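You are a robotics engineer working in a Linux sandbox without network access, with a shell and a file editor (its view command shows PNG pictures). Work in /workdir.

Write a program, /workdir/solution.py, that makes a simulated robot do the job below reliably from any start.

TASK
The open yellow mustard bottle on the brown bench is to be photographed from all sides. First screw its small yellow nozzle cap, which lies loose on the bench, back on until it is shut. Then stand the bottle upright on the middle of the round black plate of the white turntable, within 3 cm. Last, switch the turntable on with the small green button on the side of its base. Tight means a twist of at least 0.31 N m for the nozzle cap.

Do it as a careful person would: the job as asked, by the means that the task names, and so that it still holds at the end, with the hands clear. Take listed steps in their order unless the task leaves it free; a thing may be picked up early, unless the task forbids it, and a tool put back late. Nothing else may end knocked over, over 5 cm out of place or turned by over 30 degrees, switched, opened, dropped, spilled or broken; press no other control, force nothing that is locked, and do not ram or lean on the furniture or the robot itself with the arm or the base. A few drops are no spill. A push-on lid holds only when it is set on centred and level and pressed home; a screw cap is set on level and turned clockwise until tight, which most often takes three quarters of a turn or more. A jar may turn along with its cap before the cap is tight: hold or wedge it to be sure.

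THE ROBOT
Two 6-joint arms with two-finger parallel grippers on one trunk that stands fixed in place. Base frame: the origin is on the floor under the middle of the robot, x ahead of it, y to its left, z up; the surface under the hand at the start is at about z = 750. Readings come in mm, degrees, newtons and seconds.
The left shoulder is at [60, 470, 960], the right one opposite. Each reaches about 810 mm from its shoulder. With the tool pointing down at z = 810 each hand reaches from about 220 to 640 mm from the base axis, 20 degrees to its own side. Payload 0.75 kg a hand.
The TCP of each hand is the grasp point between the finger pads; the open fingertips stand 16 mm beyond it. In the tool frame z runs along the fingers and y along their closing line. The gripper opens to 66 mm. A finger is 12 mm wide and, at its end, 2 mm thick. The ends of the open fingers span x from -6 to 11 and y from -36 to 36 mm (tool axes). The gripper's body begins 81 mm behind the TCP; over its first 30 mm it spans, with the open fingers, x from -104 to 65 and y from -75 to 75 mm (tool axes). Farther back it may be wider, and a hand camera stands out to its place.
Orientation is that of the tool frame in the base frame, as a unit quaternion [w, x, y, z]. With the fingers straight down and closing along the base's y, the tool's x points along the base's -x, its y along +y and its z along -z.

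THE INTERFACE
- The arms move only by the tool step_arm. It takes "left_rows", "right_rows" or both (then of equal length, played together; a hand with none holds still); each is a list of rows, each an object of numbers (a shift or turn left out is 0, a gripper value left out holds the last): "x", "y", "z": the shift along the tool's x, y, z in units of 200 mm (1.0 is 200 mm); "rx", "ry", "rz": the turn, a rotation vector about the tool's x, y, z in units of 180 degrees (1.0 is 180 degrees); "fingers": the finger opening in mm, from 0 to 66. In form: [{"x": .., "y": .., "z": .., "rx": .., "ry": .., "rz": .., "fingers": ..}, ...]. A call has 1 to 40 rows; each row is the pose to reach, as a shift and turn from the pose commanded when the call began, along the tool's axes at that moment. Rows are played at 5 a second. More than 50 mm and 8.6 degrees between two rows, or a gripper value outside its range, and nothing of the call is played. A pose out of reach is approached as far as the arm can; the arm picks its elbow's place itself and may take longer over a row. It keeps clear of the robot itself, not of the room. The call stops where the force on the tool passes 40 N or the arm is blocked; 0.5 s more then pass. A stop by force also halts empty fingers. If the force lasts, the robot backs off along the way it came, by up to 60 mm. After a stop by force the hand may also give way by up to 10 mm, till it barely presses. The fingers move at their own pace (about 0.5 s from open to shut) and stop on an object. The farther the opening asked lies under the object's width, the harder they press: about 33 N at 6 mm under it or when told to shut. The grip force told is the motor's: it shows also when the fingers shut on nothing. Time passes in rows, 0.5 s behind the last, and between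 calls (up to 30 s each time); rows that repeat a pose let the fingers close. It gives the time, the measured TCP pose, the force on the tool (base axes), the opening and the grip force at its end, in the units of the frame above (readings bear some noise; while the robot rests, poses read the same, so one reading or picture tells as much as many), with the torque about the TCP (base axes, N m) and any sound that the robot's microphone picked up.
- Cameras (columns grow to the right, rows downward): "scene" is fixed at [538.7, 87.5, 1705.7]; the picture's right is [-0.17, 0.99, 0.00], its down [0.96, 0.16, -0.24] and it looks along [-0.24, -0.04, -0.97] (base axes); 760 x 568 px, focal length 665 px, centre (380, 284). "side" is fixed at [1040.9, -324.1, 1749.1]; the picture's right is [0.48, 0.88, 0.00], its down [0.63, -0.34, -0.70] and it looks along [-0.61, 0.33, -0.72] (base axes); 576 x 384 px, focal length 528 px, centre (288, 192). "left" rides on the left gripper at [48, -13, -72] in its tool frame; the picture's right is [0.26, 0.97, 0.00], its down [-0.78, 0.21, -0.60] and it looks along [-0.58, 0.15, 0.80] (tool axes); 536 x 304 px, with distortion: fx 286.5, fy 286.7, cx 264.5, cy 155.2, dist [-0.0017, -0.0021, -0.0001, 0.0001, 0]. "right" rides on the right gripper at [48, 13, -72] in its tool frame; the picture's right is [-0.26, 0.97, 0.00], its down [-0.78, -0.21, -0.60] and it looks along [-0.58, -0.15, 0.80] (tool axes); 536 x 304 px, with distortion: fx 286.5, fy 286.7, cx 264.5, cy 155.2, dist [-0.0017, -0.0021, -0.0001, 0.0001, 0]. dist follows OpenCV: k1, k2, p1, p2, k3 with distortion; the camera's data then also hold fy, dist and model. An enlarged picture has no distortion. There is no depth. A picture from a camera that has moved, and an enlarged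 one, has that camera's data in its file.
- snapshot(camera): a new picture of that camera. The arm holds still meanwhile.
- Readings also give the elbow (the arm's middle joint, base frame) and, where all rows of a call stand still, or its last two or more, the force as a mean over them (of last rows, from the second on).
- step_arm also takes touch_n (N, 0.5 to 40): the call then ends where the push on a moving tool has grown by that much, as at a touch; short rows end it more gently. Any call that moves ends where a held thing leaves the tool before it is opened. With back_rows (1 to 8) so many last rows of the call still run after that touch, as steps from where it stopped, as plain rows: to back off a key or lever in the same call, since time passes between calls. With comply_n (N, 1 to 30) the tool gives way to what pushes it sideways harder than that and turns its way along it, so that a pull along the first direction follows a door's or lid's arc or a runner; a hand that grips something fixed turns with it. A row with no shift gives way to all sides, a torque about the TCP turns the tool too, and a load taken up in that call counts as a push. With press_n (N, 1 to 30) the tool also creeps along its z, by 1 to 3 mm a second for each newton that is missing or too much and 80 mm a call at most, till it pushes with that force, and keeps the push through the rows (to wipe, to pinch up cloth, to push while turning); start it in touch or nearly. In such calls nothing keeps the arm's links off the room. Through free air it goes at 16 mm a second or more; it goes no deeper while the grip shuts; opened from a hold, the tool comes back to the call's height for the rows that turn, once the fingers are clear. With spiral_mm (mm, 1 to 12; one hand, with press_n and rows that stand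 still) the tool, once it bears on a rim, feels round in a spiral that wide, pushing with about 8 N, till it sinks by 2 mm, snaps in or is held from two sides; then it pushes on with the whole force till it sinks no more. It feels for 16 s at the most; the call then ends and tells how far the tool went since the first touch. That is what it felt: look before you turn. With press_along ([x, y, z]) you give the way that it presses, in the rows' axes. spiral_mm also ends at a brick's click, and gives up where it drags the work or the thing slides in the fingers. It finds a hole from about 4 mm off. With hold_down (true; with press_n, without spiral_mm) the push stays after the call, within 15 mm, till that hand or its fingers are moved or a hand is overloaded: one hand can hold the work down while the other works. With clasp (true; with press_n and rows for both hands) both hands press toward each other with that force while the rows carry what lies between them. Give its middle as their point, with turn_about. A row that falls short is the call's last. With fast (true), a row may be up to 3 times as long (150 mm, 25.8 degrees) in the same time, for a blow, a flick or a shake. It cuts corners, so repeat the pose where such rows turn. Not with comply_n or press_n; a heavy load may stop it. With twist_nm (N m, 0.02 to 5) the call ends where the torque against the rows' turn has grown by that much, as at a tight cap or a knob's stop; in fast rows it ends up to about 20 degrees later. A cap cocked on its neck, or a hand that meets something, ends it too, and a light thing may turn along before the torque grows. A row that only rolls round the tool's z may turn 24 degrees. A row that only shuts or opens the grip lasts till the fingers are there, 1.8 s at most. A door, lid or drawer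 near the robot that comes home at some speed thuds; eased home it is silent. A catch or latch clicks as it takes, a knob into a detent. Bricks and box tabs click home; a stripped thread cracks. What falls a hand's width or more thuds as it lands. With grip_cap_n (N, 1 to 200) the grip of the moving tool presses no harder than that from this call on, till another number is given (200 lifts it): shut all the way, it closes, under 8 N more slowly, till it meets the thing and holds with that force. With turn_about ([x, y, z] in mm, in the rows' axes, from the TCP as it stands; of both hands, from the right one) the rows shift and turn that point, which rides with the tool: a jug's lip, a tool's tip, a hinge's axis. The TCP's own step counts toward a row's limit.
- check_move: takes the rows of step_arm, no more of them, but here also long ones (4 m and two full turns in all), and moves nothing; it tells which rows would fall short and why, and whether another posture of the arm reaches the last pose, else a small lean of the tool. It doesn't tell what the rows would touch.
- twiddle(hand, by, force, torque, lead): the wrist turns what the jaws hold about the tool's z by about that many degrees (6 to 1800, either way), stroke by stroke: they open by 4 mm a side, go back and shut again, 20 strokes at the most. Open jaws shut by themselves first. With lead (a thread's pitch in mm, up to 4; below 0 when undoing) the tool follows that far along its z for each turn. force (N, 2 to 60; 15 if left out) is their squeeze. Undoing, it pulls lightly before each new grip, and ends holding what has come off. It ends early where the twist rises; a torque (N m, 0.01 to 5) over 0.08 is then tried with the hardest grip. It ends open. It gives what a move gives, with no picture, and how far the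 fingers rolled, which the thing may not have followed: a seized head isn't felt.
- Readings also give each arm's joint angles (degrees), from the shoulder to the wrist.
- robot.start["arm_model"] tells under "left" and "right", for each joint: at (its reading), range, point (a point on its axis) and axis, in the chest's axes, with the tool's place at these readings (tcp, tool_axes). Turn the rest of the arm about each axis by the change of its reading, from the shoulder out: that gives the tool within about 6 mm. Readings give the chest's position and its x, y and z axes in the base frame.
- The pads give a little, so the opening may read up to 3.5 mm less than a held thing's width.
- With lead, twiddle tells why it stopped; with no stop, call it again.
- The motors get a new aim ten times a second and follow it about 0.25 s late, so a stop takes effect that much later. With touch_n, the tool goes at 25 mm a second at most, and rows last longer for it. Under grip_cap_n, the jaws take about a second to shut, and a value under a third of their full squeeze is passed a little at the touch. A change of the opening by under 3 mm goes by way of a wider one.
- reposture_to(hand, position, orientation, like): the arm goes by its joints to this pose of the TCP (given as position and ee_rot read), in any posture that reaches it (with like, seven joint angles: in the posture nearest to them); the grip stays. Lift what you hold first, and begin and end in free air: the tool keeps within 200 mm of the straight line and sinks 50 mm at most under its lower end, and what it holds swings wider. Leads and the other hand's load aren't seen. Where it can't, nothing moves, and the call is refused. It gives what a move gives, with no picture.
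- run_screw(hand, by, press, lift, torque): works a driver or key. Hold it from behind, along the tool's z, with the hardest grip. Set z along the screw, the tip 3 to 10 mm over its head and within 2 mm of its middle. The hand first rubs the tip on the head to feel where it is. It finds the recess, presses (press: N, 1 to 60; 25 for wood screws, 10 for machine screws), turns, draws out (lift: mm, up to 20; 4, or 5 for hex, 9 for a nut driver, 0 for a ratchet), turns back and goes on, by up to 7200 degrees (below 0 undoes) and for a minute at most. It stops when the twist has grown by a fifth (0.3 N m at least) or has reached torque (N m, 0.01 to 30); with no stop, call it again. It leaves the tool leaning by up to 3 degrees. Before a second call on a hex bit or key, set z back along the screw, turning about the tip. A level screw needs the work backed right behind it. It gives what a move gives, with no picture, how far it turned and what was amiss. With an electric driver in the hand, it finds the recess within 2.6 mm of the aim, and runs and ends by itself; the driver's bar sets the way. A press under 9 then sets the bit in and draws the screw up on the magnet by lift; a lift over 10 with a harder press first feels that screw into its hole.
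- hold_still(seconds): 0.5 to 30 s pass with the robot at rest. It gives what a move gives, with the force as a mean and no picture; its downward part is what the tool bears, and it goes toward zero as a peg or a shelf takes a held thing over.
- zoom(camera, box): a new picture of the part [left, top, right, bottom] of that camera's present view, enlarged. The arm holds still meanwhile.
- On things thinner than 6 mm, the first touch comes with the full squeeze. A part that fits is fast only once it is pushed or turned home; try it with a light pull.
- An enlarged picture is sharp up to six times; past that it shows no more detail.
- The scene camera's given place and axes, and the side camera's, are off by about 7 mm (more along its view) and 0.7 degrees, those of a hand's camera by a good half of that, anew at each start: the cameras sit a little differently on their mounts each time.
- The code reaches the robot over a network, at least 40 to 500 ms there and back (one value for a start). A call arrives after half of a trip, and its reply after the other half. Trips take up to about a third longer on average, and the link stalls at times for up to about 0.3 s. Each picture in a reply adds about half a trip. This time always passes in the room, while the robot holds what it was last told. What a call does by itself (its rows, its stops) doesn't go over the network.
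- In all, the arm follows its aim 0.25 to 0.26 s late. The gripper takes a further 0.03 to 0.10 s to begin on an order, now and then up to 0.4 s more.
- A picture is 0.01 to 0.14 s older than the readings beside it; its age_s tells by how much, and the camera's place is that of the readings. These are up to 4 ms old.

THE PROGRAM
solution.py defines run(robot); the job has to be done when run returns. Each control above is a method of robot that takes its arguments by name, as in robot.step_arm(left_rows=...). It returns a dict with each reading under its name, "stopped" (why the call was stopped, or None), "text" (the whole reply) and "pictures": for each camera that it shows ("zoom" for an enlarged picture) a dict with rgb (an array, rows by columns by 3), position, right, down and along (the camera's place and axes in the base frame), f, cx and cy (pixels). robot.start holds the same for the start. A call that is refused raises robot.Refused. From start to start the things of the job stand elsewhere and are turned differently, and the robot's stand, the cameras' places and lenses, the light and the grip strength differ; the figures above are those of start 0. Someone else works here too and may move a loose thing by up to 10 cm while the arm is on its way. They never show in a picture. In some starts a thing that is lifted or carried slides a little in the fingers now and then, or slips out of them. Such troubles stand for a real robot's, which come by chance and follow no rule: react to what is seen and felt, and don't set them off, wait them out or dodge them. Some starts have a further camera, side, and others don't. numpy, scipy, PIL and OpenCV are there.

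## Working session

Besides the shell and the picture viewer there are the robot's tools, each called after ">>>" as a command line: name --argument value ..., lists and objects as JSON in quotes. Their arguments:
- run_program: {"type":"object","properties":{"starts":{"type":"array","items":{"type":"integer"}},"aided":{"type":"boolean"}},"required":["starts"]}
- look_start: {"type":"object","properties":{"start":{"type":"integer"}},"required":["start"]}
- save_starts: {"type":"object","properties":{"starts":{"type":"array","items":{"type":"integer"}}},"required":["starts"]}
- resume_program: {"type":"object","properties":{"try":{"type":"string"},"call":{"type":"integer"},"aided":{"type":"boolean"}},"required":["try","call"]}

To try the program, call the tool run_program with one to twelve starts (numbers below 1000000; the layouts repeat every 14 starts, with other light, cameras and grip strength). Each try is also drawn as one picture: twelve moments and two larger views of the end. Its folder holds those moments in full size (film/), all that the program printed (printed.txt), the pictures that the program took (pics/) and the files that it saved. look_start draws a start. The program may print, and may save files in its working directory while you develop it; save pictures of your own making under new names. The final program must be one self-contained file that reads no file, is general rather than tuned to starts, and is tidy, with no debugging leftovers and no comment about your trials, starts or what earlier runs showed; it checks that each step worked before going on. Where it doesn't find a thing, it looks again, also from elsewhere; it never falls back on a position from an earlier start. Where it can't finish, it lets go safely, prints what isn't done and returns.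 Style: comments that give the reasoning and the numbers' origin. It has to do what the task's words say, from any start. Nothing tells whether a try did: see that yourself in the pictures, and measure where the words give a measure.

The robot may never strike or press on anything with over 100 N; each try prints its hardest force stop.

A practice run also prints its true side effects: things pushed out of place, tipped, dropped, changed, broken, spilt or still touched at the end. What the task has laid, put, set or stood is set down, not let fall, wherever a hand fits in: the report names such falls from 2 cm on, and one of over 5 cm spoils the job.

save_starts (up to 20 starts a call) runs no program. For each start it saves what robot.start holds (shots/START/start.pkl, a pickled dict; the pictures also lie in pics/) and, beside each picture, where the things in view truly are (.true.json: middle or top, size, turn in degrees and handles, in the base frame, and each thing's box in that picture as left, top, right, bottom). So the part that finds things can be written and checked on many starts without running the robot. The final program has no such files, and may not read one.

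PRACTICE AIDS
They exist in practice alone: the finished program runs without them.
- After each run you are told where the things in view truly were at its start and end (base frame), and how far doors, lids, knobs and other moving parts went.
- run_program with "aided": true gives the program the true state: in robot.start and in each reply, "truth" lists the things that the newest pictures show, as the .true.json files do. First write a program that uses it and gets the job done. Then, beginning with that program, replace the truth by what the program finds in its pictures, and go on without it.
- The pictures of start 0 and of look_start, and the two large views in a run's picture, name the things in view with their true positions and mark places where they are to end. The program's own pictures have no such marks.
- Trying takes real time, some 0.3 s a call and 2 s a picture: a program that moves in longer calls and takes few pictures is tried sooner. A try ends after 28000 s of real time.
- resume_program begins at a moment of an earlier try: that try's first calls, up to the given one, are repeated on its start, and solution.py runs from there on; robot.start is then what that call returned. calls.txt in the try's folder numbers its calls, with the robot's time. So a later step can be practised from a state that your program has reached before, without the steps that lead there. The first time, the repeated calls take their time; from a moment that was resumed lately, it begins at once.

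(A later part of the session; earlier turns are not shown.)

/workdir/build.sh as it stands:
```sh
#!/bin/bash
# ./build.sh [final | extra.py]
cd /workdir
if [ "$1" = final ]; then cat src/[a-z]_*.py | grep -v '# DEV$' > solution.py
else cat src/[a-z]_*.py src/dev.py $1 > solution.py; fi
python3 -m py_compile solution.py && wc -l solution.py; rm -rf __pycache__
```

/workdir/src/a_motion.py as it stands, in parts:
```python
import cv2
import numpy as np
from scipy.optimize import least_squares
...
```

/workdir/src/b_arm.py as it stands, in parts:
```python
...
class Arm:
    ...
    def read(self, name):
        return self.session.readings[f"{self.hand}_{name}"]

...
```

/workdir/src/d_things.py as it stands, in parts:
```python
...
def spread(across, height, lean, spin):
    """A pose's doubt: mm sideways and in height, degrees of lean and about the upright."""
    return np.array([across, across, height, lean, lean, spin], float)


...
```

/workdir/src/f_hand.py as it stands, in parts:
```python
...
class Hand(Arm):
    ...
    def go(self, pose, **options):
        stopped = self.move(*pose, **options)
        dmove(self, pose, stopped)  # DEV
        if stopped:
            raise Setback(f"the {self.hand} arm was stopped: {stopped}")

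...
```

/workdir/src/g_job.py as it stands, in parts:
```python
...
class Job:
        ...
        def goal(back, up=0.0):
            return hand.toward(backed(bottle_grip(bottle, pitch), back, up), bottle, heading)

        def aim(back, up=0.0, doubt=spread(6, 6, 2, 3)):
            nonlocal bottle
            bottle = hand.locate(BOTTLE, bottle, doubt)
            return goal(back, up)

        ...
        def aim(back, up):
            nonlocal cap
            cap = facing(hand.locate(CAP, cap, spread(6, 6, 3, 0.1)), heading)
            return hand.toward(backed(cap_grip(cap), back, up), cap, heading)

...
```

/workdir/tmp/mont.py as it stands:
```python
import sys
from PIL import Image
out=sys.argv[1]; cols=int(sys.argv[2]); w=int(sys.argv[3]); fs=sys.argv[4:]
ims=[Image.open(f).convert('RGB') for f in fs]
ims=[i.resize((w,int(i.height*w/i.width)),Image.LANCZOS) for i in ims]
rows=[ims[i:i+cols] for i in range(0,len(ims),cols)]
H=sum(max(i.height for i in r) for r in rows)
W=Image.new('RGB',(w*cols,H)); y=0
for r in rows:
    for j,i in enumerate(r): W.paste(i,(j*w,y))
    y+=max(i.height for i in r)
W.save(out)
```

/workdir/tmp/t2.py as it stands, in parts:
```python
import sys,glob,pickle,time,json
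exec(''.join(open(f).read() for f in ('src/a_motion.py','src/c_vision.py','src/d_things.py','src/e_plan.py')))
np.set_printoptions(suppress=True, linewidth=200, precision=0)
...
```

```bash
cd /workdir && cat src/e_plan.py src/f_hand.py
```

```text
# ---------------------------------------------------------------- planning

# The joints' ranges of the arm model, the elbow's from where the arm is straight.
RANGES = np.array([(-175, 175), (-104, 70), (CRANK, 178), (-175, 175), (-105, 126), (-175, 175)], float)
# The open hand as balls (tool x, y, z, radius): fingers, rail, camera, the bracket on its back, wrist.
HAND_BALLS = np.array([(4, 35, 10, 6), (4, -35, 10, 6), (4, 41, -20, 12), (4, -41, -20, 12), (4, 46, -52, 20),
                       (4, -46, -52, 20), (0, 56, -96, 23), (0, -56, -96, 23), (0, 0, -100, 30), (52, 0, -72, 22),
                       (-55, 0, -100, 22), (-92, 0, -105, 24), (0, 0, -150, 38), (0, 0, -200, 42)], float)
BOTTLE_BALLS = np.array([(x, 0, z, 27) for x in (-19, 19) for z in (22, 70, 115)], float)
PLATFORM_X, PLATFORM_Z = 175.0, 830.0  # the front edge of the robot's own platform, measured in the scene pictures
CLUTTER_Z = 870.0  # things of no known height are taken to be 12 cm high
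TRAVEL_Z = 1060.0  # a swing sinks 50 mm at most and the hand reaches 70 mm under the TCP: this clears the bottle
AMPLE = 45.0  # more margin than this (mm) is no better: hand and scene camera together are off by up to so much

HOLD_PITCH = 10.0  # so flat, the holding hand's bracket stays under and outside the other hand's camera
LOOK_BACK, LOOK_UP = 130.0, 35.0
CAP_GRIP = np.array([1.5, 0.0, 18.0])  # the cap's foot in tool axes: between the pads, 2 mm beyond the fingertips


def shifted(pose, shift):
    return pose[0] + shift, pose[1]


def aloft(pose, z=TRAVEL_Z):
    return np.r_[pose[0][:2], max(z, pose[0][2])], pose[1]


def backed(pose, back, up=0.0):
    """A hand's pose drawn back on the level, to the side its camera looks from, and raised."""
    ahead = np.cross(pose[1][:, 1], UP)
    return shifted(pose, up * UP - back * ahead / np.linalg.norm(ahead))


def facing(thing, heading):
    """The same upright thing, with its x turned to that heading about its own axis."""
    return thing[0], swing(UP, thing[1][:, 2]) @ turn(2, heading)


def heading_of(pose):
    """The heading of a thing's x, or of a hand that closes sideways."""
    return bearing(pose[1][:, 1]) - 90


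def bottle_grip(bottle, pitch):
    """The hand's pose across the bottle's narrow width, coming along the bottle's x."""
    axes = bottle[1] @ tool_axes(0, pitch)
    height = np.interp(pitch, (25, 55), (84, 104))  # at the waist; higher for a steep hand, whose body must clear the neck
    return bottle[0] + height * bottle[1][:, 2] + 4 * axes[:, 2], axes


def cap_grip(cap):
    axes = cap[1] @ tool_axes(0, 90)
    return cap[0] - axes @ CAP_GRIP, axes


def way_in(grip):
    look = backed(grip, LOOK_BACK, LOOK_UP)
    return [aloft(look), look, backed(grip, 70), grip]


def cap_way_in(grip):
    look = backed(grip, 60, 130)
    return [aloft(look), look, backed(grip, 45, 35), shifted(grip, 20 * UP), grip]


def placed(balls, pose):
    return np.c_[pose[0] + balls[:, :3] @ pose[1].T, balls[:, 3]]


def clearance(balls, posts):
    """The least gap between the balls and the upright posts (x, y, top, radius) or the robot's platform."""
    aside = np.linalg.norm(balls[:, None, :2] - posts[:, :2], axis=2) - posts[:, 3]
    gaps = np.hypot(np.maximum(aside, 0), np.maximum(balls[:, 2:3] - posts[:, 2], 0)).min(1, initial=np.inf)
    platform = np.hypot(np.maximum(balls[:, 0] - PLATFORM_X, 0), np.maximum(balls[:, 2] - PLATFORM_Z, 0))
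    return (np.minimum(gaps, platform) - balls[:, 3]).min()


def ease(hand, poses, posts, load=None, beat=-np.inf):
    """The least margin, of reach, joint range and room, along straight moves through these poses.

    A degree counts as 2 mm. `load` is balls in tool axes; the answer comes early once it is no more than `beat`.
    """
    balls = HAND_BALLS if load is None else np.r_[HAND_BALLS, load]
    least, q = AMPLE, None
    for (start, start_axes), (end, end_axes) in zip(poses[:1] + poses, poses):
        twist = to_rotvec(end_axes @ start_axes.T)
        count = 1 + int(max(np.linalg.norm(end - start) / 45, np.linalg.norm(twist) / 15))
        for share in np.arange(1, count + 1) / count:
            position, axes = start + share * (end - start), from_rotvec(share * twist) @ start_axes
            q = inverse(hand, position, axes, q)
            reach = UPPER_ARM + FOREARM - np.linalg.norm(position - HAND * axes[:, 2] - SHOULDER[hand])
            # A straight wrist is avoided like a joint's end: the forearm has to whirl round there.
            joints = min((q - RANGES[:, 0]).min(), (RANGES[:, 1] - q).min(), abs(q[4]))
            least = min(least, reach, 2 * joints, clearance(placed(balls, (position, axes)), posts))
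            if least <= beat:
                return least
    return least


def best(options, margin):
    """The first option of the greatest margin(option, beat), and that margin."""
    choice, most = None, -np.inf
    for option in options:
        value = margin(option, most)
        if value > most:
            choice, most = option, value
    return choice, most


def fan(heading, step, widest):
    """Headings to either side of one, nearest first."""
    return sorted(heading + np.arange(-widest, widest + 1, step), key=lambda h: abs(h - heading))


class Layout:
    """What stands where, as the cameras saw it from afar; None for a thing that was not found."""

    def __init__(self):
        self.bottle = self.cap = self.plate = self.bench = None
        self.clutter = np.empty((0, 2))

    def posts(self, bottle=None, cap=None):
        """The turntable and the clutter as posts, with the bottle and the cap if their poses are given."""
        posts = [(x, y, CLUTTER_Z, 10) for x, y in self.clutter]
        if self.plate is not None:
            posts.append((*self.plate[0][:2], PLATE_Z, PLATE_RADIUS))
            posts += [(*(self.plate[0] + self.plate[1] @ (x, y, 0))[:2], BASE_Z, 42) for x in (-58, 58) for y in (-58, 58)]
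        if bottle is not None:
            posts += [(*(bottle[0] + x * bottle[1][:, 0])[:2], bottle[0][2] + BOTTLE.height, 27) for x in (-19, 19)]
        if cap is not None:
            posts.append((*cap[0][:2], cap[0][2] + CAP.height, 19))
        return np.array(posts).reshape(-1, 4)

    def cap_pick(self, bottle):
        """The cap's pose, turned as the right hand best takes it, and the margin."""
        posts = self.posts(bottle)
        options = [facing(self.cap, h) for h in fan(bearing(self.cap[0] - SHOULDER["right"]), 25, 125)]
        return best(options, lambda cap, beat: ease("right", cap_way_in(cap_grip(cap))[::-1], posts, beat=beat))

    def workplace(self, bottle, beat=-np.inf):
        """The margin for the left hand to hold the bottle there, coming along its x, while the right works over it."""
        over = cap_grip(facing(shifted(bottle, 235 * UP), heading_of(bottle) + 90))
        foot = min(cv2.pointPolygonTest(self.bench, tuple(map(float, ball[:2])), True) - 27
                   for ball in placed(BOTTLE_BALLS[::3], bottle))
        least = min(foot, ease("right", [over], self.posts(), beat=beat))
        if least > beat:
            least = min(least, ease("left", way_in(bottle_grip(bottle, HOLD_PITCH))[::-1], self.posts(), beat=beat))
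        return least

    def ends(self):
        """The bottle's pose with its x toward either end."""
        return [facing(self.bottle, heading_of(self.bottle) + flip) for flip in (0, 180)]

    def move_for(self, goals):
        """The easiest way to carry the bottle to one of the goals (pose, margin): hand, pitch, from, to and lift."""
        others, everything = self.posts(cap=self.cap), self.posts(self.bottle, self.cap)
        grips = [(hand, pitch, start, min(ease(hand, way_in(grip)[:2], everything), ease(hand, way_in(grip)[1:], others)))
                 for hand in ("right", "left") for pitch in (55, 70, 40, 25, 10) for start in self.ends()
                 for grip in [bottle_grip(start, pitch)]]

        def margin(option, beat):
            (hand, pitch, start, grip_margin), (goal, goal_margin), lift = option
            least = min(grip_margin, goal_margin) - lift / 10  # carried low, it falls less far if it slips
            if least <= beat:
                return least
            first, last = bottle_grip(start, pitch), bottle_grip(goal, pitch)
            balls = placed(BOTTLE_BALLS, start)
            load = np.c_[(balls[:, :3] - first[0]) @ first[1], balls[:, 3]]
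            beat += lift / 10
            way = ease(hand, [shifted(first, lift * UP), shifted(last, lift * UP), last], others, load, beat)
            if way > beat:
                way = min(way, ease(hand, way_in(last)[::-1], others, beat=beat))
            return min(least, way - lift / 10)

        grips.sort(key=lambda grip: -grip[3])
        goals = [(facing(goal, heading_of(goal) + flip), value) for goal, value in goals for flip in (0, 180)]
        option, value = best([(grip, goal, lift) for grip in grips for goal in goals for lift in (30, 70, 140)], margin)
        (hand, pitch, start, _), (goal, _), lift = option
        return (hand, pitch, start, goal, lift), value + lift / 10

    def workplaces(self):
        """The best places for the bottle, as (pose, margin), the cap's pick and the bottle's own room included."""
        found = []
        for x in np.arange(290, 521, 20):
            for y in np.arange(-260, 61, 20):
                radial = bearing([x, y] - SHOULDER["left"][:2])
                bottle, value = best([standing((x, y), h) for h in fan(radial, 15, 30)], self.workplace)
                if value > 10:
                    room = clearance(placed(BOTTLE_BALLS, bottle), self.posts(cap=self.cap))
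                    found.append((bottle, min(value, room, self.cap_pick(bottle)[1])))
        return sorted(found, key=lambda place: (-place[1], np.linalg.norm(place[0][0] - self.bottle[0])))[:40]


# ---------------------------------------------------------------- a hand with its camera

OPEN = 66.0


class Setback(Exception):
    """A step did not work; the hands let go and the job goes on from a fresh look."""


def composed(outer, inner):
    return outer[0] + outer[1] @ inner[0], outer[1] @ inner[1]


def inverted(pose):
    return -pose[0] @ pose[1], pose[1].T


class Hand(Arm):
    """An arm steered by its own camera.

    The motors' readings are off by centimetres and degrees, but by nearly the same over a short way. So a thing is
    located in the frame of the readings, and located again at every step toward it.
    """

    def __init__(self, session, hand):
        super().__init__(session, hand)
        self.mount = np.zeros(3)
        self.grip = OPEN

    def look(self):
        picture = self.session.call("snapshot", camera=self.hand)["pictures"][self.hand]
        return View(picture, self.pose[1] @ self.mount)

    def calibrate(self):
        view, (position, axes) = self.look(), self.pose
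        view.origin, view.axes = (view.origin - position) @ axes, axes.T @ view.axes
        self.mount += mount_error(view)

    def go(self, pose, **options):
        stopped = self.move(*pose, **options)
        dmove(self, pose, stopped)  # DEV
        if stopped:
            raise Setback(f"the {self.hand} arm was stopped: {stopped}")

    def carry(self, pose, stretch=40.0):
        """Go in short stretches, so that a load that slides from between the fingers is not dragged along."""
        start, start_axes = self.pose
        twist = to_rotvec(pose[1] @ start_axes.T)
        count = 1 + int(max(np.linalg.norm(pose[0] - start) / stretch, np.linalg.norm(twist) / stretch * 2))
        for share in np.arange(1, count + 1) / count:
            self.go((start + share * (pose[0] - start), from_rotvec(share * twist) @ start_axes), step=12)
            if self.read("opening") < self.grip - 6:
                raise Setback(f"the {self.hand} hand's load has slipped")

    def close(self, narrowest, widest, thing):
        self.grip = self.fingers(0)
        if not narrowest < self.grip < widest:
            raise Setback(f"the {self.hand} fingers did not close on the {thing}")

    def swing_to(self, pose):
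        """To a pose at travel height, by way of the same height."""
        if self.pose[0][2] < TRAVEL_Z - 25:
            self.go(aloft(self.pose))
        try:
            stopped = self.repose(*pose)
        except self.session.robot.Refused as refusal:
            stopped = str(refusal)
        dmove(self, pose, stopped)  # DEV
        if stopped:
            raise Setback(f"the {self.hand} arm could not swing over: {stopped}")

    def park(self):
        """Beside the bench, out of every fixed camera's way."""
        side = -SENSE[self.hand]
        pose = np.array([260.0, 520.0 * side, TRAVEL_Z + 20]), tool_axes(15 * side, 90)
        if np.linalg.norm(self.pose[0] - pose[0]) > 60:
            self.swing_to(pose)

    def toward(self, goal, seen, heading):
        """A goal found from a thing as seen, which truly stands upright at that heading.

        The wrist's errors turn the camera but hardly the way that the arm moves, so the way is turned back by them.
        """
        at = self.pose[0]
        return at + turn(2, heading) @ seen[1].T @ (goal[0] - at), goal[1]

    def steer(self, aim, within, degrees, tries=6):
        """Correct the pose until aim(), which looks, asks for less than `within` (mm, tool axes) and those degrees."""
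        for attempt in range(tries + 1):
            position, axes = aim()
            at, at_axes = self.pose
            miss, twist = (position - at) @ at_axes, to_rotvec(axes @ at_axes.T)
            dlog("     steer", miss, twist @ at_axes)  # DEV
            if (abs(miss) <= within).all() and np.linalg.norm(twist) <= degrees:
                return True
            if attempt == tries:
                return False
            if np.linalg.norm(miss) > 8:
                self.go((position, axes))
            else:
                # What is nearly right is left alone, so that the sticky shoulder is not jerked loose for it.
                self.nudge(at_axes @ np.where(abs(miss) > 0.5 * np.asarray(within), miss, 0), twist)

    def touch_down(self, most, push=7.0):
        """Sink until the command is `push` mm farther under the reading than it was in free air; False if it never is."""
        free = self.pose[0][2] - self.command[0][2]
        for _ in range(int((most + push) / 6) + 1):
            stopped = self.nudge(-6 * UP)
            dlog("     down", self.pose[0], round(self.pose[0][2] - self.command[0][2] - free, 1), self.read("contact_force"), self.lag, stopped or "")  # DEV
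            if stopped or self.pose[0][2] - self.command[0][2] > free + push:
                return not (stopped and "left the tool" in stopped)
        return False

    def locate(self, solid, guess, doubt, view=None):
        """The pose of a yellow thing near `guess`, or of the likeliest blob elsewhere if somebody has moved it."""
        view = view or self.look()
        middle, found = solid.middle(guess), []
        size = (solid.radius * view.scale(middle)) ** 2
        for blob in blobs(view.yellow(), 0.15 * size)[:3]:
            points, ray = outline(view, blob), view.rays(blob[:, 0].mean(0))
            if len(points) < 25:
                continue
            on_ray = view.origin + ray * np.linalg.norm(middle - view.origin)
            for start in (guess, shifted(guess, on_ray - middle)):
                (pose,), share = fit_outline(view, points, (solid, start, doubt), coarse=solid.radius / 7)
                sound = pose[1][2, 2] > np.cos(np.radians(15)) and abs(pose[0][2] - guess[0][2]) < 50
                if sound and share > 0.5 and yellow_share(view, solid, pose) > 0.7:
                    found.append((share, pose))
        dfit(view, solid, found)  # DEV
        if not found:
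            raise Setback(f"the {self.hand} camera does not find the {'cap' if solid is CAP else 'bottle'}")
        return max(found, key=lambda fit: fit[0])[1]
```

```bash
cd /workdir && cat src/g_job.py src/dev.py; cat tmp/lg.sh; cat tmp/off.py; ls tmp
```

```text
# ---------------------------------------------------------------- the job

class Job:
    def __init__(self, robot):
        self.session = Session(robot)
        self.hands = {name: Hand(self.session, name) for name in ("left", "right")}
        self.left, self.right = self.hands.values()

    def fixed_view(self, camera):
        return View(self.session.call("snapshot", camera=camera)["pictures"][camera])

    def park(self):
        for hand in (self.right, self.left):
            hand.park()

    def survey(self):
        self.park()
        layout = Layout()
        view = self.fixed_view("scene")
        layout.bottle = find_bottle(view)
        layout.cap = find_cap(view, layout.bottle)
        layout.plate = find_turntable(view)
        layout.bench, spots = find_bench(view)
        rays = view.rays(view.project(np.c_[spots, np.full(len(spots), BENCH_Z)]))
        keep = np.linalg.norm(spots - layout.plate[0][:2], axis=1) > 165
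        for solid, pose in ((BOTTLE, layout.bottle), (CAP, layout.cap)):
            keep &= solid.graze(pose, view.origin, rays) > 0.012
        layout.clutter = spots[keep]
        dlog("survey", layout.bottle[0], round(heading_of(layout.bottle)), layout.cap[0], layout.plate[0], len(layout.clutter))  # DEV
        return layout

    def grasp_bottle(self, hand, bottle, pitch):
        """Close the hand on the bottle, coming along its x; returns its pose in the frame of the hand's readings."""
        high, look = way_in(bottle_grip(bottle, pitch))[:2]
        heading = heading_of(bottle)

        def goal(back, up=0.0):
            return hand.toward(backed(bottle_grip(bottle, pitch), back, up), bottle, heading)

        def aim(back, up=0.0, doubt=spread(6, 6, 2, 3)):
            nonlocal bottle
            bottle = hand.locate(BOTTLE, bottle, doubt)
            return goal(back, up)

        hand.swing_to(high)
        hand.go(look)
        hand.go(aim(100, 10, spread(30, 15, 4, 5)))
        hand.go(aim(70))
        if not hand.steer(lambda: aim(70), (8, 3, 8), 2.5):
            raise Setback("the hand does not line up with the bottle")
        hand.go(goal(35), step=12)
        hand.go(aim(0, 0, spread(4, 3, 1, 1)), step=12)
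        dtruth(self.session, "before closing")  # DEV
        hand.close(43, 58, "bottle")
        dtruth(self.session, f"closed {hand.grip}")  # DEV
        return bottle

    def relocate(self, layout):
        (name, pitch, start, goal, lift), margin = layout.move_for(layout.workplaces())
        dlog("relocate", name, pitch, goal[0], round(heading_of(goal)), lift, round(margin))  # DEV
        hand = self.hands[name]
        seen = self.grasp_bottle(hand, start, pitch)
        grip = hand.pose
        spin = turn(2, heading_of(goal) - heading_of(start))
        end = seen[0] + goal[0] - start[0] + spin @ (grip[0] - seen[0]), spin @ grip[1]
        hand.carry(shifted(grip, lift * UP))
        dtruth(self.session, "lifted")  # DEV
        hand.carry(shifted(end, lift * UP))
        dtruth(self.session, "carried")  # DEV
        hand.carry(shifted(end, 12 * UP))
        hand.touch_down(50)
        dtruth(self.session, "down")  # DEV
        hand.fingers(OPEN)
        dtruth(self.session, "open")  # DEV
        hand.go(backed(hand.pose, 100, 5), step=15)
        dtruth(self.session, "back")  # DEV

    def grasp_cap(self, cap):
        hand = self.right
        high, look = cap_way_in(cap_grip(cap))[:2]
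        heading = heading_of(cap)
        hand.swing_to(high)
        hand.go(look)
        cap = hand.locate(CAP, cap, spread(30, 15, 3, 0.1))

        def aim(back, up):
            nonlocal cap
            cap = facing(hand.locate(CAP, cap, spread(6, 6, 3, 0.1)), heading)
            return hand.toward(backed(cap_grip(cap), back, up), cap, heading)

        hand.go(backed(cap_grip(cap), 45, 40))
        hand.go(aim(0, 22), step=15)
        hand.go(aim(0, 0), step=8)
        hand.steer(lambda: aim(0, 0), (1.5, 2.5, 2.2), 1.5)
        hand.close(31, 41, "cap")
        dtruth(self.session, f"closed {hand.grip}")  # DEV
        held = composed(inverted(hand.pose), cap)
        hand.carry(shifted(hand.pose, 39 * UP))
        held = composed(inverted(hand.pose), hand.locate(CAP, composed(hand.pose, held), spread(3, 3, 3, 0.1)))
        dlog("in hand", held[0], held[1][:, 2] * 57)  # DEV
        return held

    def seat_cap(self, held, bottle):
        hand = self.right
        heading = heading_of(bottle) + 90

        def above(gap):
            up, axes = bottle[1][:, 2], tool_axes(heading, 90)
            axes = swing(axes @ held[1][:, 2], up) @ axes
            return hand.toward((bottle[0] + (BOTTLE.height + gap) * up - axes @ held[0], axes), bottle, heading - 90)

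        def aim(gap, doubt, coarse):
            nonlocal bottle, held
            view = hand.look()
            points = np.concatenate([outline(view, blob, 220) for blob in blobs(view.yellow(), 400)[:3]])
            (cap, bottle), share = fit_outline(view, points, (CAP, composed(hand.pose, held), spread(0.3, 0.3, 0.3, 0.1)),
                                               (BOTTLE, bottle, doubt), coarse=coarse)
            dfit2(view, [(CAP, cap), (BOTTLE, bottle)], share, points)  # DEV
            dtruth(self.session, "")  # DEV
            return above(gap)

        hand.go(backed(above(75), 25))
        aim(0, spread(25, 15, 4, 6), 20)
        hand.go(aim(40, spread(8, 8, 3, 3), 5), step=12)
        hand.go(aim(20, spread(4, 3, 1.5, 2), 4), step=8)
        hand.steer(lambda: aim(20, spread(4, 2, 1.5, 2), 4), (2, 2, 6), 1.5)
        hand.go(above(8), step=6)
        hand.steer(lambda: aim(8, spread(3, 1, 1, 1), 3), (1.2, 1.2, 5), 1.5)
        hand.touch_down(25)
        aim(0, spread(3, 1, 1, 1), 3)


def run(robot):
    job = Job(robot)
    dstart(job)  # DEV
    job.park()
    for hand in job.hands.values():
        hand.calibrate()
        dlog("mount", hand.mount)  # DEV
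    job.relocate(job.survey())
    layout = job.survey()
    cap, margin = layout.cap_pick(layout.bottle)
    bottle, margin2 = best(layout.ends(), layout.workplace)
    dlog("margins", round(margin), round(margin2), round(heading_of(cap)))  # DEV
    held = job.grasp_cap(cap)
    offset = composed(job.right.pose, held)[0] - cap[0]
    job.right.go(aloft(job.right.pose, 1000))
    job.right.go((bottle[0] + 250 * UP + 160 * level(heading_of(bottle)), tool_axes(heading_of(bottle) + 90, 90)))
    job.grasp_bottle(job.left, bottle, HOLD_PITCH)
    job.left.touch_down(10)
    dtruth(job.session, 'pressed')
    job.seat_cap(held, shifted(bottle, offset * (1, 1, 0)))
    R = job.right
    for k in range(7):
        R.nudge(np.zeros(3), 20 * R.command[1][:, 2])
        dlog('turn', R.pose[0], R.joints[5].round(), R.lag, R.read('wrist_torque'), R.read('opening'))
    dtruth(job.session, 'turned')


# ---- dev helpers
import pickle
from PIL import Image
np.set_printoptions(suppress=True, linewidth=200, precision=1)
DEV = {'n': 0, 'log': open('log.txt', 'w', buffering=1), 'calls': 0}
def dlog(*a): print(f"[{DEV['calls']}]", *a, file=DEV['log'])
def dstart(job):
    s = job.session; DEV['aided'] = 'truth' in s.robot.start; call = s.call
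    def counted(control, **k):
        o = call(control, **k); DEV['calls'] += 1
        ex = [l for l in o['text'].split('\n') if l.strip() and not l.startswith(('left', 'right', 'chest', 'time', 'truth', 'It is', 'picture'))]
        if ex and control != 'snapshot' and control != 'zoom': dlog('   TEXT', control, ' | '.join(ex)[:300])
        if 'pictures' in o and o['pictures']: DEV['last'] = o
        return o
    s.call = counted
def dmove(a, pose, stopped):
    dlog('   mv', a.hand[0], a.pose[0], 'err', a.pose[0] - pose[0], to_rotvec(a.pose[1] @ pose[1].T), 'q', np.round(a.joints).astype(int), a.read('opening'), stopped or '')
def dtruth(s, tag, show=('nozzle cap', 'mustard bottle')):
    if not DEV['aided']: return dlog('  ', tag)
    T = {}
    for cam in ('side', 'scene', 'right'):
        if cam in s.robot.start['pictures'] or cam != 'side':
            try: o = s.call('snapshot', camera=cam)
            except Exception: continue
            for t in o.get('truth') or []: T.setdefault(t['name'], t)
            if all(n in T for n in show): break
    dlog('   T', tag, ' | '.join(f"{n[:3]} {T[n]['centre']} y{T[n]['yaw']} t{T[n]['tilt']}" for n in show if n in T), np.subtract(T[show[0]]['centre'], T[show[1]]['centre']) if all(n in T for n in show) else ''); return T
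def ddraw(view, things, name, points=()):
    im = view.rgb.astype(np.uint8).copy(); a = np.radians(np.arange(0, 360, 8))
    for solid, pose in things:
        for part in solid.parts:
            for z, l, w, p in part.T[[0, len(part.T) // 2, -1]]:
                c, sn = np.cos(a), np.sin(a); P = np.c_[l * np.sign(c) * abs(c) ** (2 / p), w * np.sign(sn) * abs(sn) ** (2 / p), 0 * a + z]
                for u in view.project(pose[0] + P @ pose[1].T): cv2.circle(im, tuple(np.clip(u, -999, 9999).astype(int).tolist()), 0, (0, 0, 255))
    for u in points: cv2.circle(im, tuple(u.astype(int).tolist()), 0, (255, 0, 0))
    Image.fromarray(im).save(name)
def dfit(view, solid, found):
    n = DEV['calls']; b = max(found, key=lambda f: f[0]) if found else None
    ddraw(view, [(solid, b[1])] if b else [], f'f{n:03d}.png')
    pickle.dump({'pic': DEV['last']['pictures'], 'origin': view.origin}, open(f'f{n:03d}.pkl', 'wb'))
    dlog('    fit', 'cap' if solid is CAP else 'bottle', [round(float(f[0]), 2) for f in found], *((b[1][0], 'up', b[1][1][:2, 2] * 57.3, 'hd', round(heading_of(b[1]))) if b else ()))
def dfit2(view, things, share, points):
    n = DEV['calls']; ddraw(view, things, f'f{n:03d}.png', points); (_, c), (_, b) = things
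    pickle.dump({'pic': DEV['last']['pictures'], 'origin': view.origin, 'poses': (c, b)}, open(f'f{n:03d}.pkl', 'wb'))
    neck = b[0] + 160 * b[1][:, 2]
    dlog('    fit2', round(float(share), 2), 'neck', neck, 'up', b[1][:2, 2] * 57.3, 'hd', round(heading_of(b)), 'cap-neck', c[0] - neck, 'capup', c[1][:2, 2] * 57.3, 'capmid-botmid', CAP.middle(c) - BOTTLE.middle(b))
#!/bin/bash
# lg.sh dir from to
sed -n "/$2/,${3:-\$}p" /workdir/runs/$1*/log.txt | sed 's/T  noz.*t[0-9]* \[/T [/; s/\.0,/,/g; s/\.0\]/]/g; s/  */ /g; s/\[ /[/g' | cut -c1-190
import sys,glob,pickle,time,json,os
exec(''.join(open(f).read() for f in sorted(glob.glob('/workdir/src/[a-g]_*.py'))))
exec(open('/workdir/src/dev.py').read().replace("open('log.txt', 'w', buffering=1)","sys.stdout"))
def lv(f):
    d=pickle.load(open(f,'rb')); v=View(list(d['pic'].values())[0]); v.origin=d['origin']; return v,d
an1.py
an2.py
e1.py
e2.py
e3.py
e4.py
e5.py
e6.py
e7.py
e8.py
fing.py
fing2.py
layouts.pkl
lg.sh
lib0.py
m0.png
m1.png
m2.png
m3.png
mont.py
o00.png
o01.png
o02.png
o03.png
o04.png
o05.png
o06.png
o07.png
o08.png
o09.png
o1.png
o10.png
o11.png
o12.png
o13.png
o14.png
o15.png
o16.png
o17.png
o18.png
o19.png
o2.png
off.py
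plat.py
shape1.pkl
shape1.py
shape2.pkl
shape3.py
summ.py
t1.py
t2.py
t3.py
v.png
v2.png
```

```bash
cd /workdir && ls runs; ls runs/019_start7; cat runs/019_start7/log.txt | sed 's/\.0,/,/g; s/\.0\]/]/g; s/  */ /g; s/\[ /[/g' | cut -c1-190 | tail -60
```

```text
002_start0
003_start0
004_start6
004_start7
005_start7
006_start6
006_start7
007_start6
008_start6
009_start6
010_start7
011_start21
011_start7
012_start35
012_start7
013_start2
013_start7
014_start2
015_start2
016_start2
017_start7
018_start7
019_start7
calls.txt
f008.pkl
f008.png
f010.pkl
f010.png
f012.pkl
f012.png
f014.pkl
f014.png
f046.pkl
f046.png
f048.pkl
f048.png
f050.pkl
f050.png
f052.pkl
f052.png
f054.pkl
f054.png
f058.pkl
f058.png
f064.pkl
f064.png
f066.pkl
f066.png
f068.pkl
f068.png
f070.pkl
f070.png
film
film.png
log.txt
pics
printed.txt
solution.py
[12] fit bottle [0.86, 0.86] [385.9 -35. 759.9] up [-1.5 0.5] hd 4
[12] steer [-0.3 0.8 -1.7] [0.3 -0.9 -0.3]
[13] mv r [351.5 -36.9 862.3] err [0.8 2.3 2.5] [-0.1 -0.4 0.2] q [68 32 91 -45 50 92] 66.1 
[14] fit bottle [0.7] [385.2 -38.1 758.2] up [-1.5 0.6] hd 4
[15] mv r [384.9 -40.8 857.4] err [0.3 -1.2 -0.6] [-0.1 -0. 0.1] q [64 34 88 -44 48 87] 66.1 
[16] T before closing noz [287, -180, 767] y180.0 t0 | mus [391, -55, 830] y180.0 t0 [-104. -125. -63.]
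[18] T closed 53.5 noz [287, -180, 767] y180.0 t0 | mus [391, -55, 830] y180.0 t0 [-104. -125. -63.]
[19] mv r [383.4 -43.6 875.6] err [-1.9 -3.6 -11.8] [-1.4 0.7 -0.3] q [64 32 87 -42 51 84] 53.5 
[20] T lifted noz [287, -180, 767] y180.0 t0 | mus [388, -58, 848] y180.0 t1 [-101. -122. -81.]
[21] mv r [385.7 -48.4 876.3] err [-0.2 -0.9 -1. ] [0.3 -0. 0.2] q [61 27 96 -41 36 68] 53.5 
[22] mv r [389.1 -51.3 879.2] err [0.6 0.1 0.2] [-0.3 -0. -0.1] q [56 24 101 -28 25 39] 53.5 
[23] mv r [390.7 -55.6 880.2] err [-0.3 -0.3 -0.5] [-0.1 -0.1 0.3] q [51 22 103 7 20 -12] 53.5 
[24] mv r [395.9 -57.7 894.6] err [2.3 1.5 12.3] [0.9 -1.1 0.1] q [45 22 100 35 28 -56] 53.5 
[25] mv r [396.6 -65.4 887.2] err [0.5 -2.3 3.2] [-0.2 -0.4 0.1] q [41 26 95 41 42 -78] 53.5 
[26] mv r [397.7 -66.5 885.1] err [-1. 0.5 -0.6] [0.1 -0.4 -0.2] q [38 31 86 42 56 -93] 53.5 
[27] mv r [402.4 -71.2 886.9] err [1.2 -0.3 -0.5] [-0.2 0.2 -0.1] q [36 38 74 38 72 -103] 53.5 
[28] T carried noz [287, -180, 767] y180.0 t0 | mus [407, -73, 874] y-56.0 t7 [-120. -107. -107.]
[29] mv r [401.6 -72.2 868.7] err [0.4 -1.3 -0.7] [-0.2 -0.1 -0.3] q [36 39 76 39 69 -105] 53.5 
[30] down [401.9 -72.1 863.2] 0.5 [2.5, 0.5, 1.1] [0.1 -0.7 -0.2 0.8 -0.1 -0.2] 
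[31] down [401.6 -72.2 856.8] 0.1 [3.5, 0.2, 2.2] [0.1 -0.7 -0.3 0.8 0. -0.2] 
[32] down [400.9 -72.4 851.2] 0.5 [2.4, 1.7, 0.9] [0.1 -0.6 -0.5 0.8 0. -0.1] 
[33] down [401.2 -71.6 846.8] 2.1 [0.4, -1.1, 3.4] [0.1 -0.5 -0.4 0.5 0. -0.2] 
[34] down [399.9 -68.8 845.7] 7.0 [-1.9, -1.4, 5.8] [-0.1 -0.2 -0.1 0. -0.4 -0.4] 
[35] down [399.7 -66.7 844.2] 11.5 [-2.7, 0.7, 8.8] [-0.2 0.2 -0. -0.3 -0.5 -0.4] 
[36] T down noz [287, -180, 767] y180.0 t0 | mus [406, -68, 831] y-56.0 t2 [-119. -112. -64.]
[38] T open noz [287, -180, 767] y180.0 t0 | mus [405, -67, 830] y-56.0 t0 [-118. -113. -63.]
[39] mv r [459.6 -148.2 848. ] err [-0.2 2.7 4.8] [0.5 -0.4 -0.1] q [25 43 74 38 74 -115] 65.9 
[40] T back noz [287, -180, 767] y180.0 t0 | mus [405, -67, 830] y-56.0 t0 [-118. -113. -63.]
[41] mv r [458.8 -151.2 1066.5] err [-0.8 -3. 6.5] [0.4 -0.9 0. ] q [25 33 47 37 102 -94] 65.9 
[42] mv r [262.6 -519.4 1076.3] err [2.6 0.6 -3.7] [0.5 1. 0.4] q [-14 -28 113 0 95 1] 65.9 
[43] survey [389.8 -57.3 750. ] -56 [269.9 -172.8 750. ] [453.7 161.4 797. ] 0
[43] margins 32 23 -230
[44] mv r [305.7 -221.6 1055.6] err [-1.6 -3.8 -4.4] [-0.6 0.5 -0.4] q [45 -1 93 0 90 -84] 65.9 
[45] mv r [307.5 -216.7 896.8] err [0.2 1.1 -1.2] [-0.4 0.5 0.6] q [46 8 113 0 60 -85] 65.9 
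[46] fit cap [0.86, 0.86] [295. -181.9 753.5] up [-0.5 1. ] hd -230
[47] mv r [322.5 -216.3 812.8] err [-0.1 -1.2 1.3] [0.1 0.1 -0.3] q [45 19 116 -1 45 -84] 65.9 
[48] fit cap [1, 1] [287.5 -179.9 750.4] up [-2.3 -0.1] hd -230
[49] mv r [283.8 -177.2 790.1] err [-1.1 1.6 -1.7] [-0. -0.2 0.5] q [54 22 117 -3 39 -74] 65.9 
[50] fit cap [0.99, 0.99] [286.8 -173.8 752.4] up [-2.8 0.1] hd -230
[51] mv r [283.9 -174.5 770.7] err [-0.1 -1.9 0.4] [-0.1 0.2 -0.1] q [54 25 117 -4 37 -73] 65.9 
[52] fit cap [0.99, 0.99] [285.6 -173.6 752.3] up [-3.1 0. ] hd -230
[52] steer [-1.8 -1.1 0.4] [0.5 0.2 -0.1]
[54] fit cap [0.99, 0.99] [285.5 -173. 752.5] up [-3.1 -0.1] hd -230
[54] steer [0.1 0.7 0.5] [0. -0.1 -0.1]
[56] T closed 36.0 noz [288, -179, 768] y180.0 t0 | mus [405, -67, 830] y-56.0 t0 [-117. -112. -62.]
[57] mv r [284.2 -170.2 811.1] err [0.3 0. 1.2] [0.1 -0.2 0. ] q [55 19 116 -4 42 -72] 36.0 
[58] fit cap [0.91, 0.91] [286.8 -171.8 793.4] up [-3.1 -0.1] hd -230
[58] in hand [2.3 -0. 17.8] [0.1 -0.6 -57. ]
[59] mv r [283.1 -170. 1001.2] err [-1.1 0.2 1.2] [0.1 -0.2 -0.1] q [55 2 99 -3 77 -74] 36.0 
[61] mv r [479. -189.4 994.9] err [-0.6 0.4 -5.1] [-0.2 0.7 0.1] q [34 31 57 0 92 0] 36.0 
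[62] mv l [320.3 47.5 1058.2] err [0.6 0.6 -1.8] [0.4 0.2 0. ] q [60 -2 125 10 -23 -8] 65.9 
[63] mv l [319.9 44.1 868.9] err [0.2 -2.8 0.6] [-0.2 0.2 0.1] q [60 31 130 5 -61 -1] 65.9 
[64] fit bottle [0.73] [393.1 -72.7 742.5] up [-0.1 -0.8] hd -59
[65] mv l [347.1 3.7 837.5] err [2.7 -4.9 1.3] [-0.7 -0.6 -0.2] q [58 40 118 0 -59 -1] 65.9 
[66] fit bottle [0.69] [399.7 -74.9 744.9] up [-1.5 -1.7] hd -58
[67] mv l [362.2 -21. 830.4] err [-0.8 0.3 2. ] [-0. -0.2 -0.1] q [59 43 111 2 -54 -3] 65.9 
[68] fit bottle [0.76, 0.58] [400.5 -74. 746.8] up [-1.5 -2.1] hd -58
[68] steer [0.4 0.9 0.7] [-0. 0.5 0.1]
[69] mv l [383.5 -49.1 830. ] err [0.6 0.9 -0.6] [-0.1 -0.2 -0. ] q [58 47 102 1 -48 -3] 65.9 
[70] fit bottle []
```

```bash
cd /workdir && python3 tmp/mont.py tmp/m0.png 2 536 runs/019_start7/f064.png runs/019_start7/f066.png runs/019_start7/f068.png runs/019_start7/f070.png runs/019_start7/f012.png runs/019_start7/f014.png; cat runs/019_start7/calls.txt | tail -15
```

```text
56 66.6 s snapshot
57 68.3 s step_arm
58 68.5 s snapshot
59 71.1 s step_arm
60 75.8 s step_arm
61 76.6 s step_arm
62 79.8 s reposture_to
63 82.0 s step_arm
64 82.2 s snapshot
65 83.7 s step_arm
66 83.8 s snapshot
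67 85.3 s step_arm
68 85.4 s snapshot
69 87.1 s step_arm
70 87.2 s snapshot
```

View /workdir/tmp/m0.png

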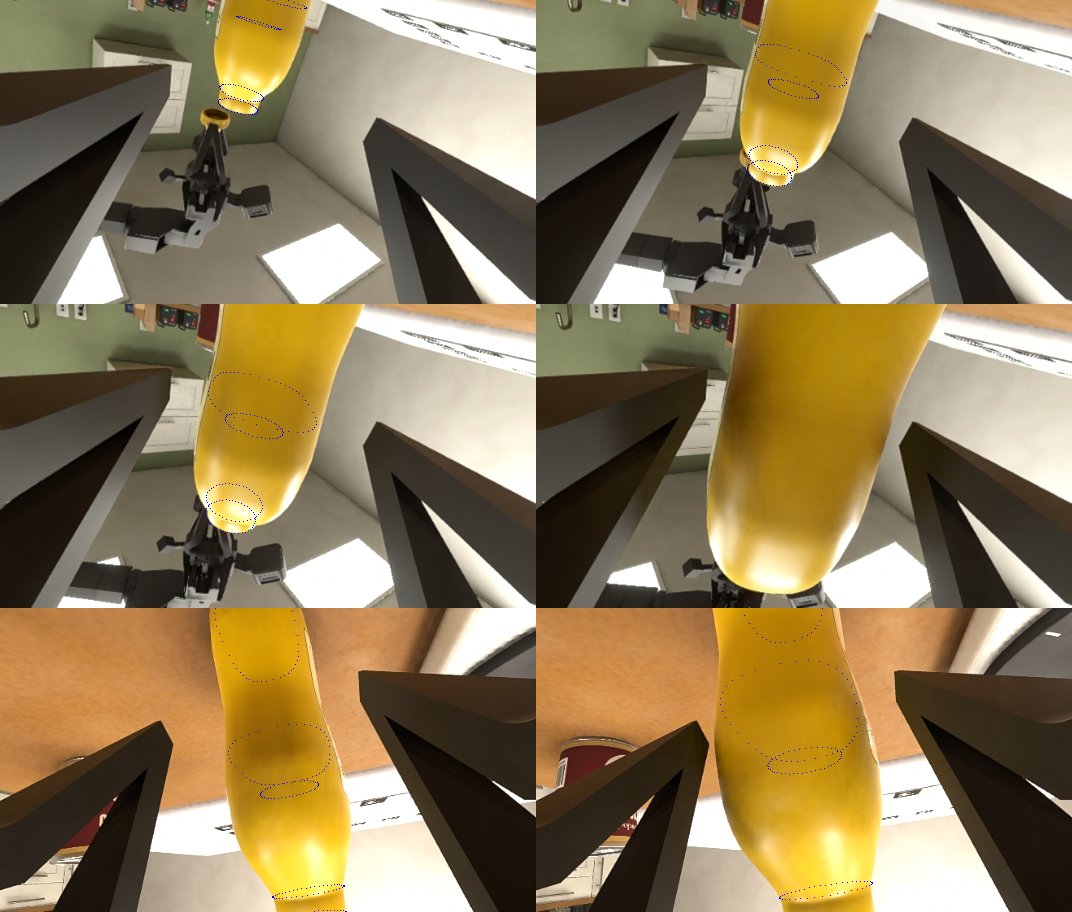

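```bash
cd /workdir && python3 - <<'E'
s=open('src/g_job.py').read()
s=s.replace("""        hand.go(aim(0, 0, spread(4, 3, 1, 1)), step=12)
""","""        with suppress(Setback):  # so near, glare may hide the outline; the last estimate then stands
            aim(0, 0, spread(4, 3, 1, 1))
        hand.go(goal(0), step=12)
""")
open('src/g_job.py','w').write(s)
s=open('src/a_motion.py').read()
s=s.replace("import cv2\n","from contextlib import suppress\n\nimport cv2\n",1)
open('src/a_motion.py','w').write(s)
E
./build.sh
```

```text
1100 solution.py
```

>>> run_program --starts '[7]' --aided true

```text
start 7: the program ran to its end; ended at 137 s after 123 calls; force stops 0; side effects: mustard bottle is still touched; mustard bottle/cap is still touched; picture: runs/020_start7/film.png
truly, at the start (base frame, mm): mustard bottle middle [391.0, -55.0, 830.0], turned 180.0 degrees; photo turntable top [470.0, 150.0, 797.0], turned 0.0 degrees; turntable button middle [373.0, 92.0, 769.0], slid to -0.0 (shut 0.0, open 2.0); nozzle cap middle [287.0, -180.0, 767.0], turned 180.0 degrees; turntable plate middle [470.0, 150.0, 793.0], turned to -0.0 degrees (shut 0.0, open 90.0); soup can middle [507.0, -280.0, 801.0], turned 180.0 degrees; photo turntable middle [470.0, 150.0, 768.0], turned -90.0 degrees; battery pack middle [576.0, 150.0, 769.0], turned -90.0 degrees
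truly, at the end (base frame, mm): mustard bottle middle [406.0, -72.0, 830.0], turned -57.0 degrees; photo turntable top [470.0, 150.0, 797.0], turned 0.0 degrees; turntable button middle [373.0, 92.0, 769.0], slid to -0.0 (shut 0.0, open 2.0); nozzle cap middle [405.0, -74.0, 924.0], turned -53.0 degrees; soup can middle [507.0, -280.0, 801.0], turned 180.0 degrees; turntable plate middle [470.0, 150.0, 793.0], turned to -0.0 degrees (shut 0.0, open 90.0); photo turntable middle [470.0, 150.0, 768.0], turned -90.0 degrees; battery pack middle [576.0, 150.0, 769.0], turned -90.0 degrees
truly, parts that move: turntable button slides from 0 (shut) to 2 (open) mm: -0 at the start, -0 to -0 on the way, -0 at the end; turntable plate turns from 0 (shut) to 90 (open) degrees: -0 at the start, -0 to -0 on the way, -0 at the end
```

```bash
cd /workdir && tmp/lg.sh 020 '^\[69\]'; ls runs/020_start7
```

```text
[69] mv l [402.1 -81.7 832.2] err [-0.3 0.6 -1.4] [0. -0. -0.1] q [59 50 92 3 -40 -4] 65.9 
[70] T before closing noz [481, -195, 991] y88.0 t5 | mus [405, -68, 830] y-56.0 t0 [76. -127. 161.]
[72] T closed 50.0 noz [481, -195, 990] y88.0 t5 | mus [405, -68, 830] y-56.0 t0 [76. -127. 160.]
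[73] down [403.4 -82.9 832.5] 6.3 [-6, 11, 10.5] [0.2 0.1 -0.5 0.5 -0.4 -0.6] 
[74] down [404.2 -84.3 832.3] 12.1 [-6.6, 12.1, 13.8] [0.1 0.4 -0.3 0.3 -0. -0.4] 
[75] T pressed noz [481, -195, 990] y88.0 t5 | mus [406, -70, 830] y-56.0 t0 [75. -125. 160.]
[76] mv r [390.6 -68.9 1005. ] err [0. 0.7 1.8] [-0.1 0.1 0.3] q [50 35 48 0 97 16] 35.7 
[77] fit2 0.47 neck [413.3 -69.1 912. ] up [-3.4 -2.7] hd -57 cap-neck [-24.5 -0.3 74.1] capup [0.5 -0.1] capmid-botmid [-29.1 -4.1 170.9]
[78] T [-17. -5. 173.]
[79] fit2 0.71 neck [410.8 -72.8 911.4] up [-6.8 -7.2] hd -58 cap-neck [-22. 3.4 74.8] capup [0.5 -0.1] capmid-botmid [-31.4 -6.7 170.6]
[80] T [-18. -4. 173.]
[81] mv r [403.6 -85. 968.8] err [1.9 -1.7 -0.9] [-0.2 0.3 -0.3] q [48 26 71 0 73 14] 35.7 
[82] fit2 0.63 neck [405.7 -73.9 911.5] up [-7.1 -7. ] hd -59 cap-neck [-1.5 -9.4 38.4] capup [-6.5 -7. ] capmid-botmid [-13.4 -21.3 134. ]
[83] T [-4. -20. 135.]
[84] mv r [397.1 -80.6 950.6] err [-2.6 -0.2 1. ] [0.3 -0.2 -0.2] q [49 26 75 -1 68 15] 35.7 
[85] fit2 0.55 neck [403.3 -73.1 911.8] up [-7.1 -6.9] hd -58 cap-neck [-5.4 -5.7 19.9] capup [-7.3 -7.3] capmid-botmid [-17.4 -17.5 115.4]
[86] T [-10. -16. 116.]
[86] steer [-3.9 1.6 1.8] [0.2 0.4 -0.2]
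[88] fit2 0.55 neck [404. -73.4 911.8] up [-7.1 -6.9] hd -58 cap-neck [-6.3 -3.5 24. ] capup [-7.5 -7.3] capmid-botmid [-18.5 -15.2 119.5]
[89] T [-10. -13. 121.]
[89] steer [-2.2 -1.2 5.4] [0.1 0.6 0.1]
[91] fit2 0.61 neck [403.9 -73.3 911.8] up [-7.1 -6.8] hd -57 cap-neck [-4.3 -0.5 23.9] capup [-7.4 -7.4] capmid-botmid [-16.5 -12.2 119.4]
[92] T [-8. -10. 120.]
[92] steer [0.9 -2.5 4. ] [0.3 0.5 0. ]
[94] fit2 0.68 neck [403.8 -73.1 911.6] up [-7.2 -6.6] hd -57 cap-neck [-3.1 -1.3 21. ] capup [-7.2 -7.1] capmid-botmid [-15.3 -12.7 116.5]
[95] T [-7. -11. 117.]
[95] steer [0.5 -0.7 1.1] [0.4 0.3 0. ]
[96] mv r [400. -77.2 943.4] err [-0.2 -0.3 5.1] [0.4 -0.3 0.2] q [50 27 75 -1 68 15] 35.7 
[97] fit2 0.62 neck [402.9 -72.9 911.5] up [-7.4 -6.5] hd -57 cap-neck [-2. -2.6 13. ] capup [-7.5 -7. ] capmid-botmid [-14.5 -13.8 108.6]
[98] T [-7. -12. 109.]
[98] steer [0.1 0.9 5.5] [0.3 0.4 0.1]
[100] fit2 0.5 neck [402.4 -72.4 911.3] up [-7.4 -6.5] hd -57 cap-neck [-0.2 -3.7 7.1] capup [-7.4 -6.5] capmid-botmid [-12.7 -14.8 102.6]
[101] T [-6. -12. 103.]
[101] steer [-1. 2.9 -0.3] [-0.1 0. -0.3]
[103] fit2 0.47 neck [402.3 -72.3 911.5] up [-7.3 -6.4] hd -57 cap-neck [-2.6 -1.6 3.7] capup [-7.3 -6.2] capmid-botmid [-15. -12.5 99.3]
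[104] T [-8. -10. 100.]
[104] steer [-3. -0. -3.4] [-0.2 -0.2 -0.2]
[106] fit2 0.56 neck [402.9 -72.5 911.8] up [-7.3 -6.4] hd -57 cap-neck [-1.6 0.9 7.3] capup [-7.4 -6.4] capmid-botmid [-14. -10. 102.9]
[107] T [-7. -8. 104.]
[107] steer [0.2 -1.6 -0.8] [-0.1 0.1 0.1]
[109] fit2 0.54 neck [402.9 -72.7 911.5] up [-7.4 -6.4] hd -57 cap-neck [-1.1 0.2 7.1] capup [-7.1 -6.2] capmid-botmid [-13.5 -10.6 102.7]
[110] T [-6. -9. 103.]
[110] steer [0.5 -0.8 -0.9] [-0.1 -0.3 0.2]
[111] down [402.3 -72.2 935.3] 3.7 [0.9, 2.7, 6.5] [-0.2 -0.4 0.2 0.3 -0.5 -0.3] 
[112] down [402.5 -73. 930. ] 4.4 [3.8, 4.5, 7.5] [-0.1 -0.1 -0.1 0.2 -0.3 -0.3] 
[113] down [403.9 -71.9 929.7] 10.1 [6.1, 6.8, 15.5] [0. 0.2 0.4 0. -0.5 -0. ] 
[114] fit2 0.57 neck [402.7 -71.9 911.6] up [-7.3 -6.2] hd -57 cap-neck [2.3 1.8 -0.7] capup [-7.8 -7.3] capmid-botmid [-10.3 -9.1 94.8]
[115] T [-3. -7. 95.]
[116] turn [404.6 -70.7 929.2] 35.0 [0.1 0.2 0.2 -0.2 0.2 0.5] [-0.05, 0.27, 0.02] 35.7
[117] turn [403.9 -71.2 928.9] 55.0 [0. 0.3 0. -0.1 0.1 0. ] [0.05, 0.22, 0.06] 35.7
[118] turn [404.4 -71.1 928.5] 75.0 [0. 0.2 0.1 0. 0.1 0.4] [-0.3, 0.39, 0.04] 35.7
[119] turn [403.8 -70.7 928.2] 95.0 [-0. 0.2 0. -0.1 0.2 0.5] [-0.18, 0.16, 0.04] 35.7
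[120] turn [403.7 -70.7 928.1] 115.0 [-0.1 0.2 0.1 0. 0.1 0.3] [-0.26, 0.12, 0.09] 35.7
[121] turn [403.5 -70.7 928. ] 135.0 [-0.1 0.2 0. -0. 0.2 0.2] [0.21, -0.17, 0.08] 35.7
[122] turn [403. -70.7 927.7] 155.0 [-0.1 0.2 -0. -0.1 0.1 0. ] [-0.09, 0.08, 0.11] 35.7
[123] T turned noz [405, -74, 924] y-53.0 t7 | mus [406, -72, 830] y-57.0 t1 [-1. -2. 94.]
calls.txt
f008.pkl
f008.png
f010.pkl
f010.png
f012.pkl
f012.png
f014.pkl
f014.png
f046.pkl
f046.png
f048.pkl
f048.png
f050.pkl
f050.png
f052.pkl
f052.png
f056.pkl
f056.png
f062.pkl
f062.png
f064.pkl
f064.png
f066.pkl
f066.png
f068.pkl
f068.png
f077.pkl
f077.png
f079.pkl
f079.png
f082.pkl
f082.png
f085.pkl
f085.png
f088.pkl
f088.png
f091.pkl
f091.png
f094.pkl
f094.png
f097.pkl
f097.png
f100.pkl
f100.png
f103.pkl
f103.png
f106.pkl
f106.png
f109.pkl
f109.png
f114.pkl
f114.png
film
film.png
log.txt
pics
printed.txt
solution.py
```

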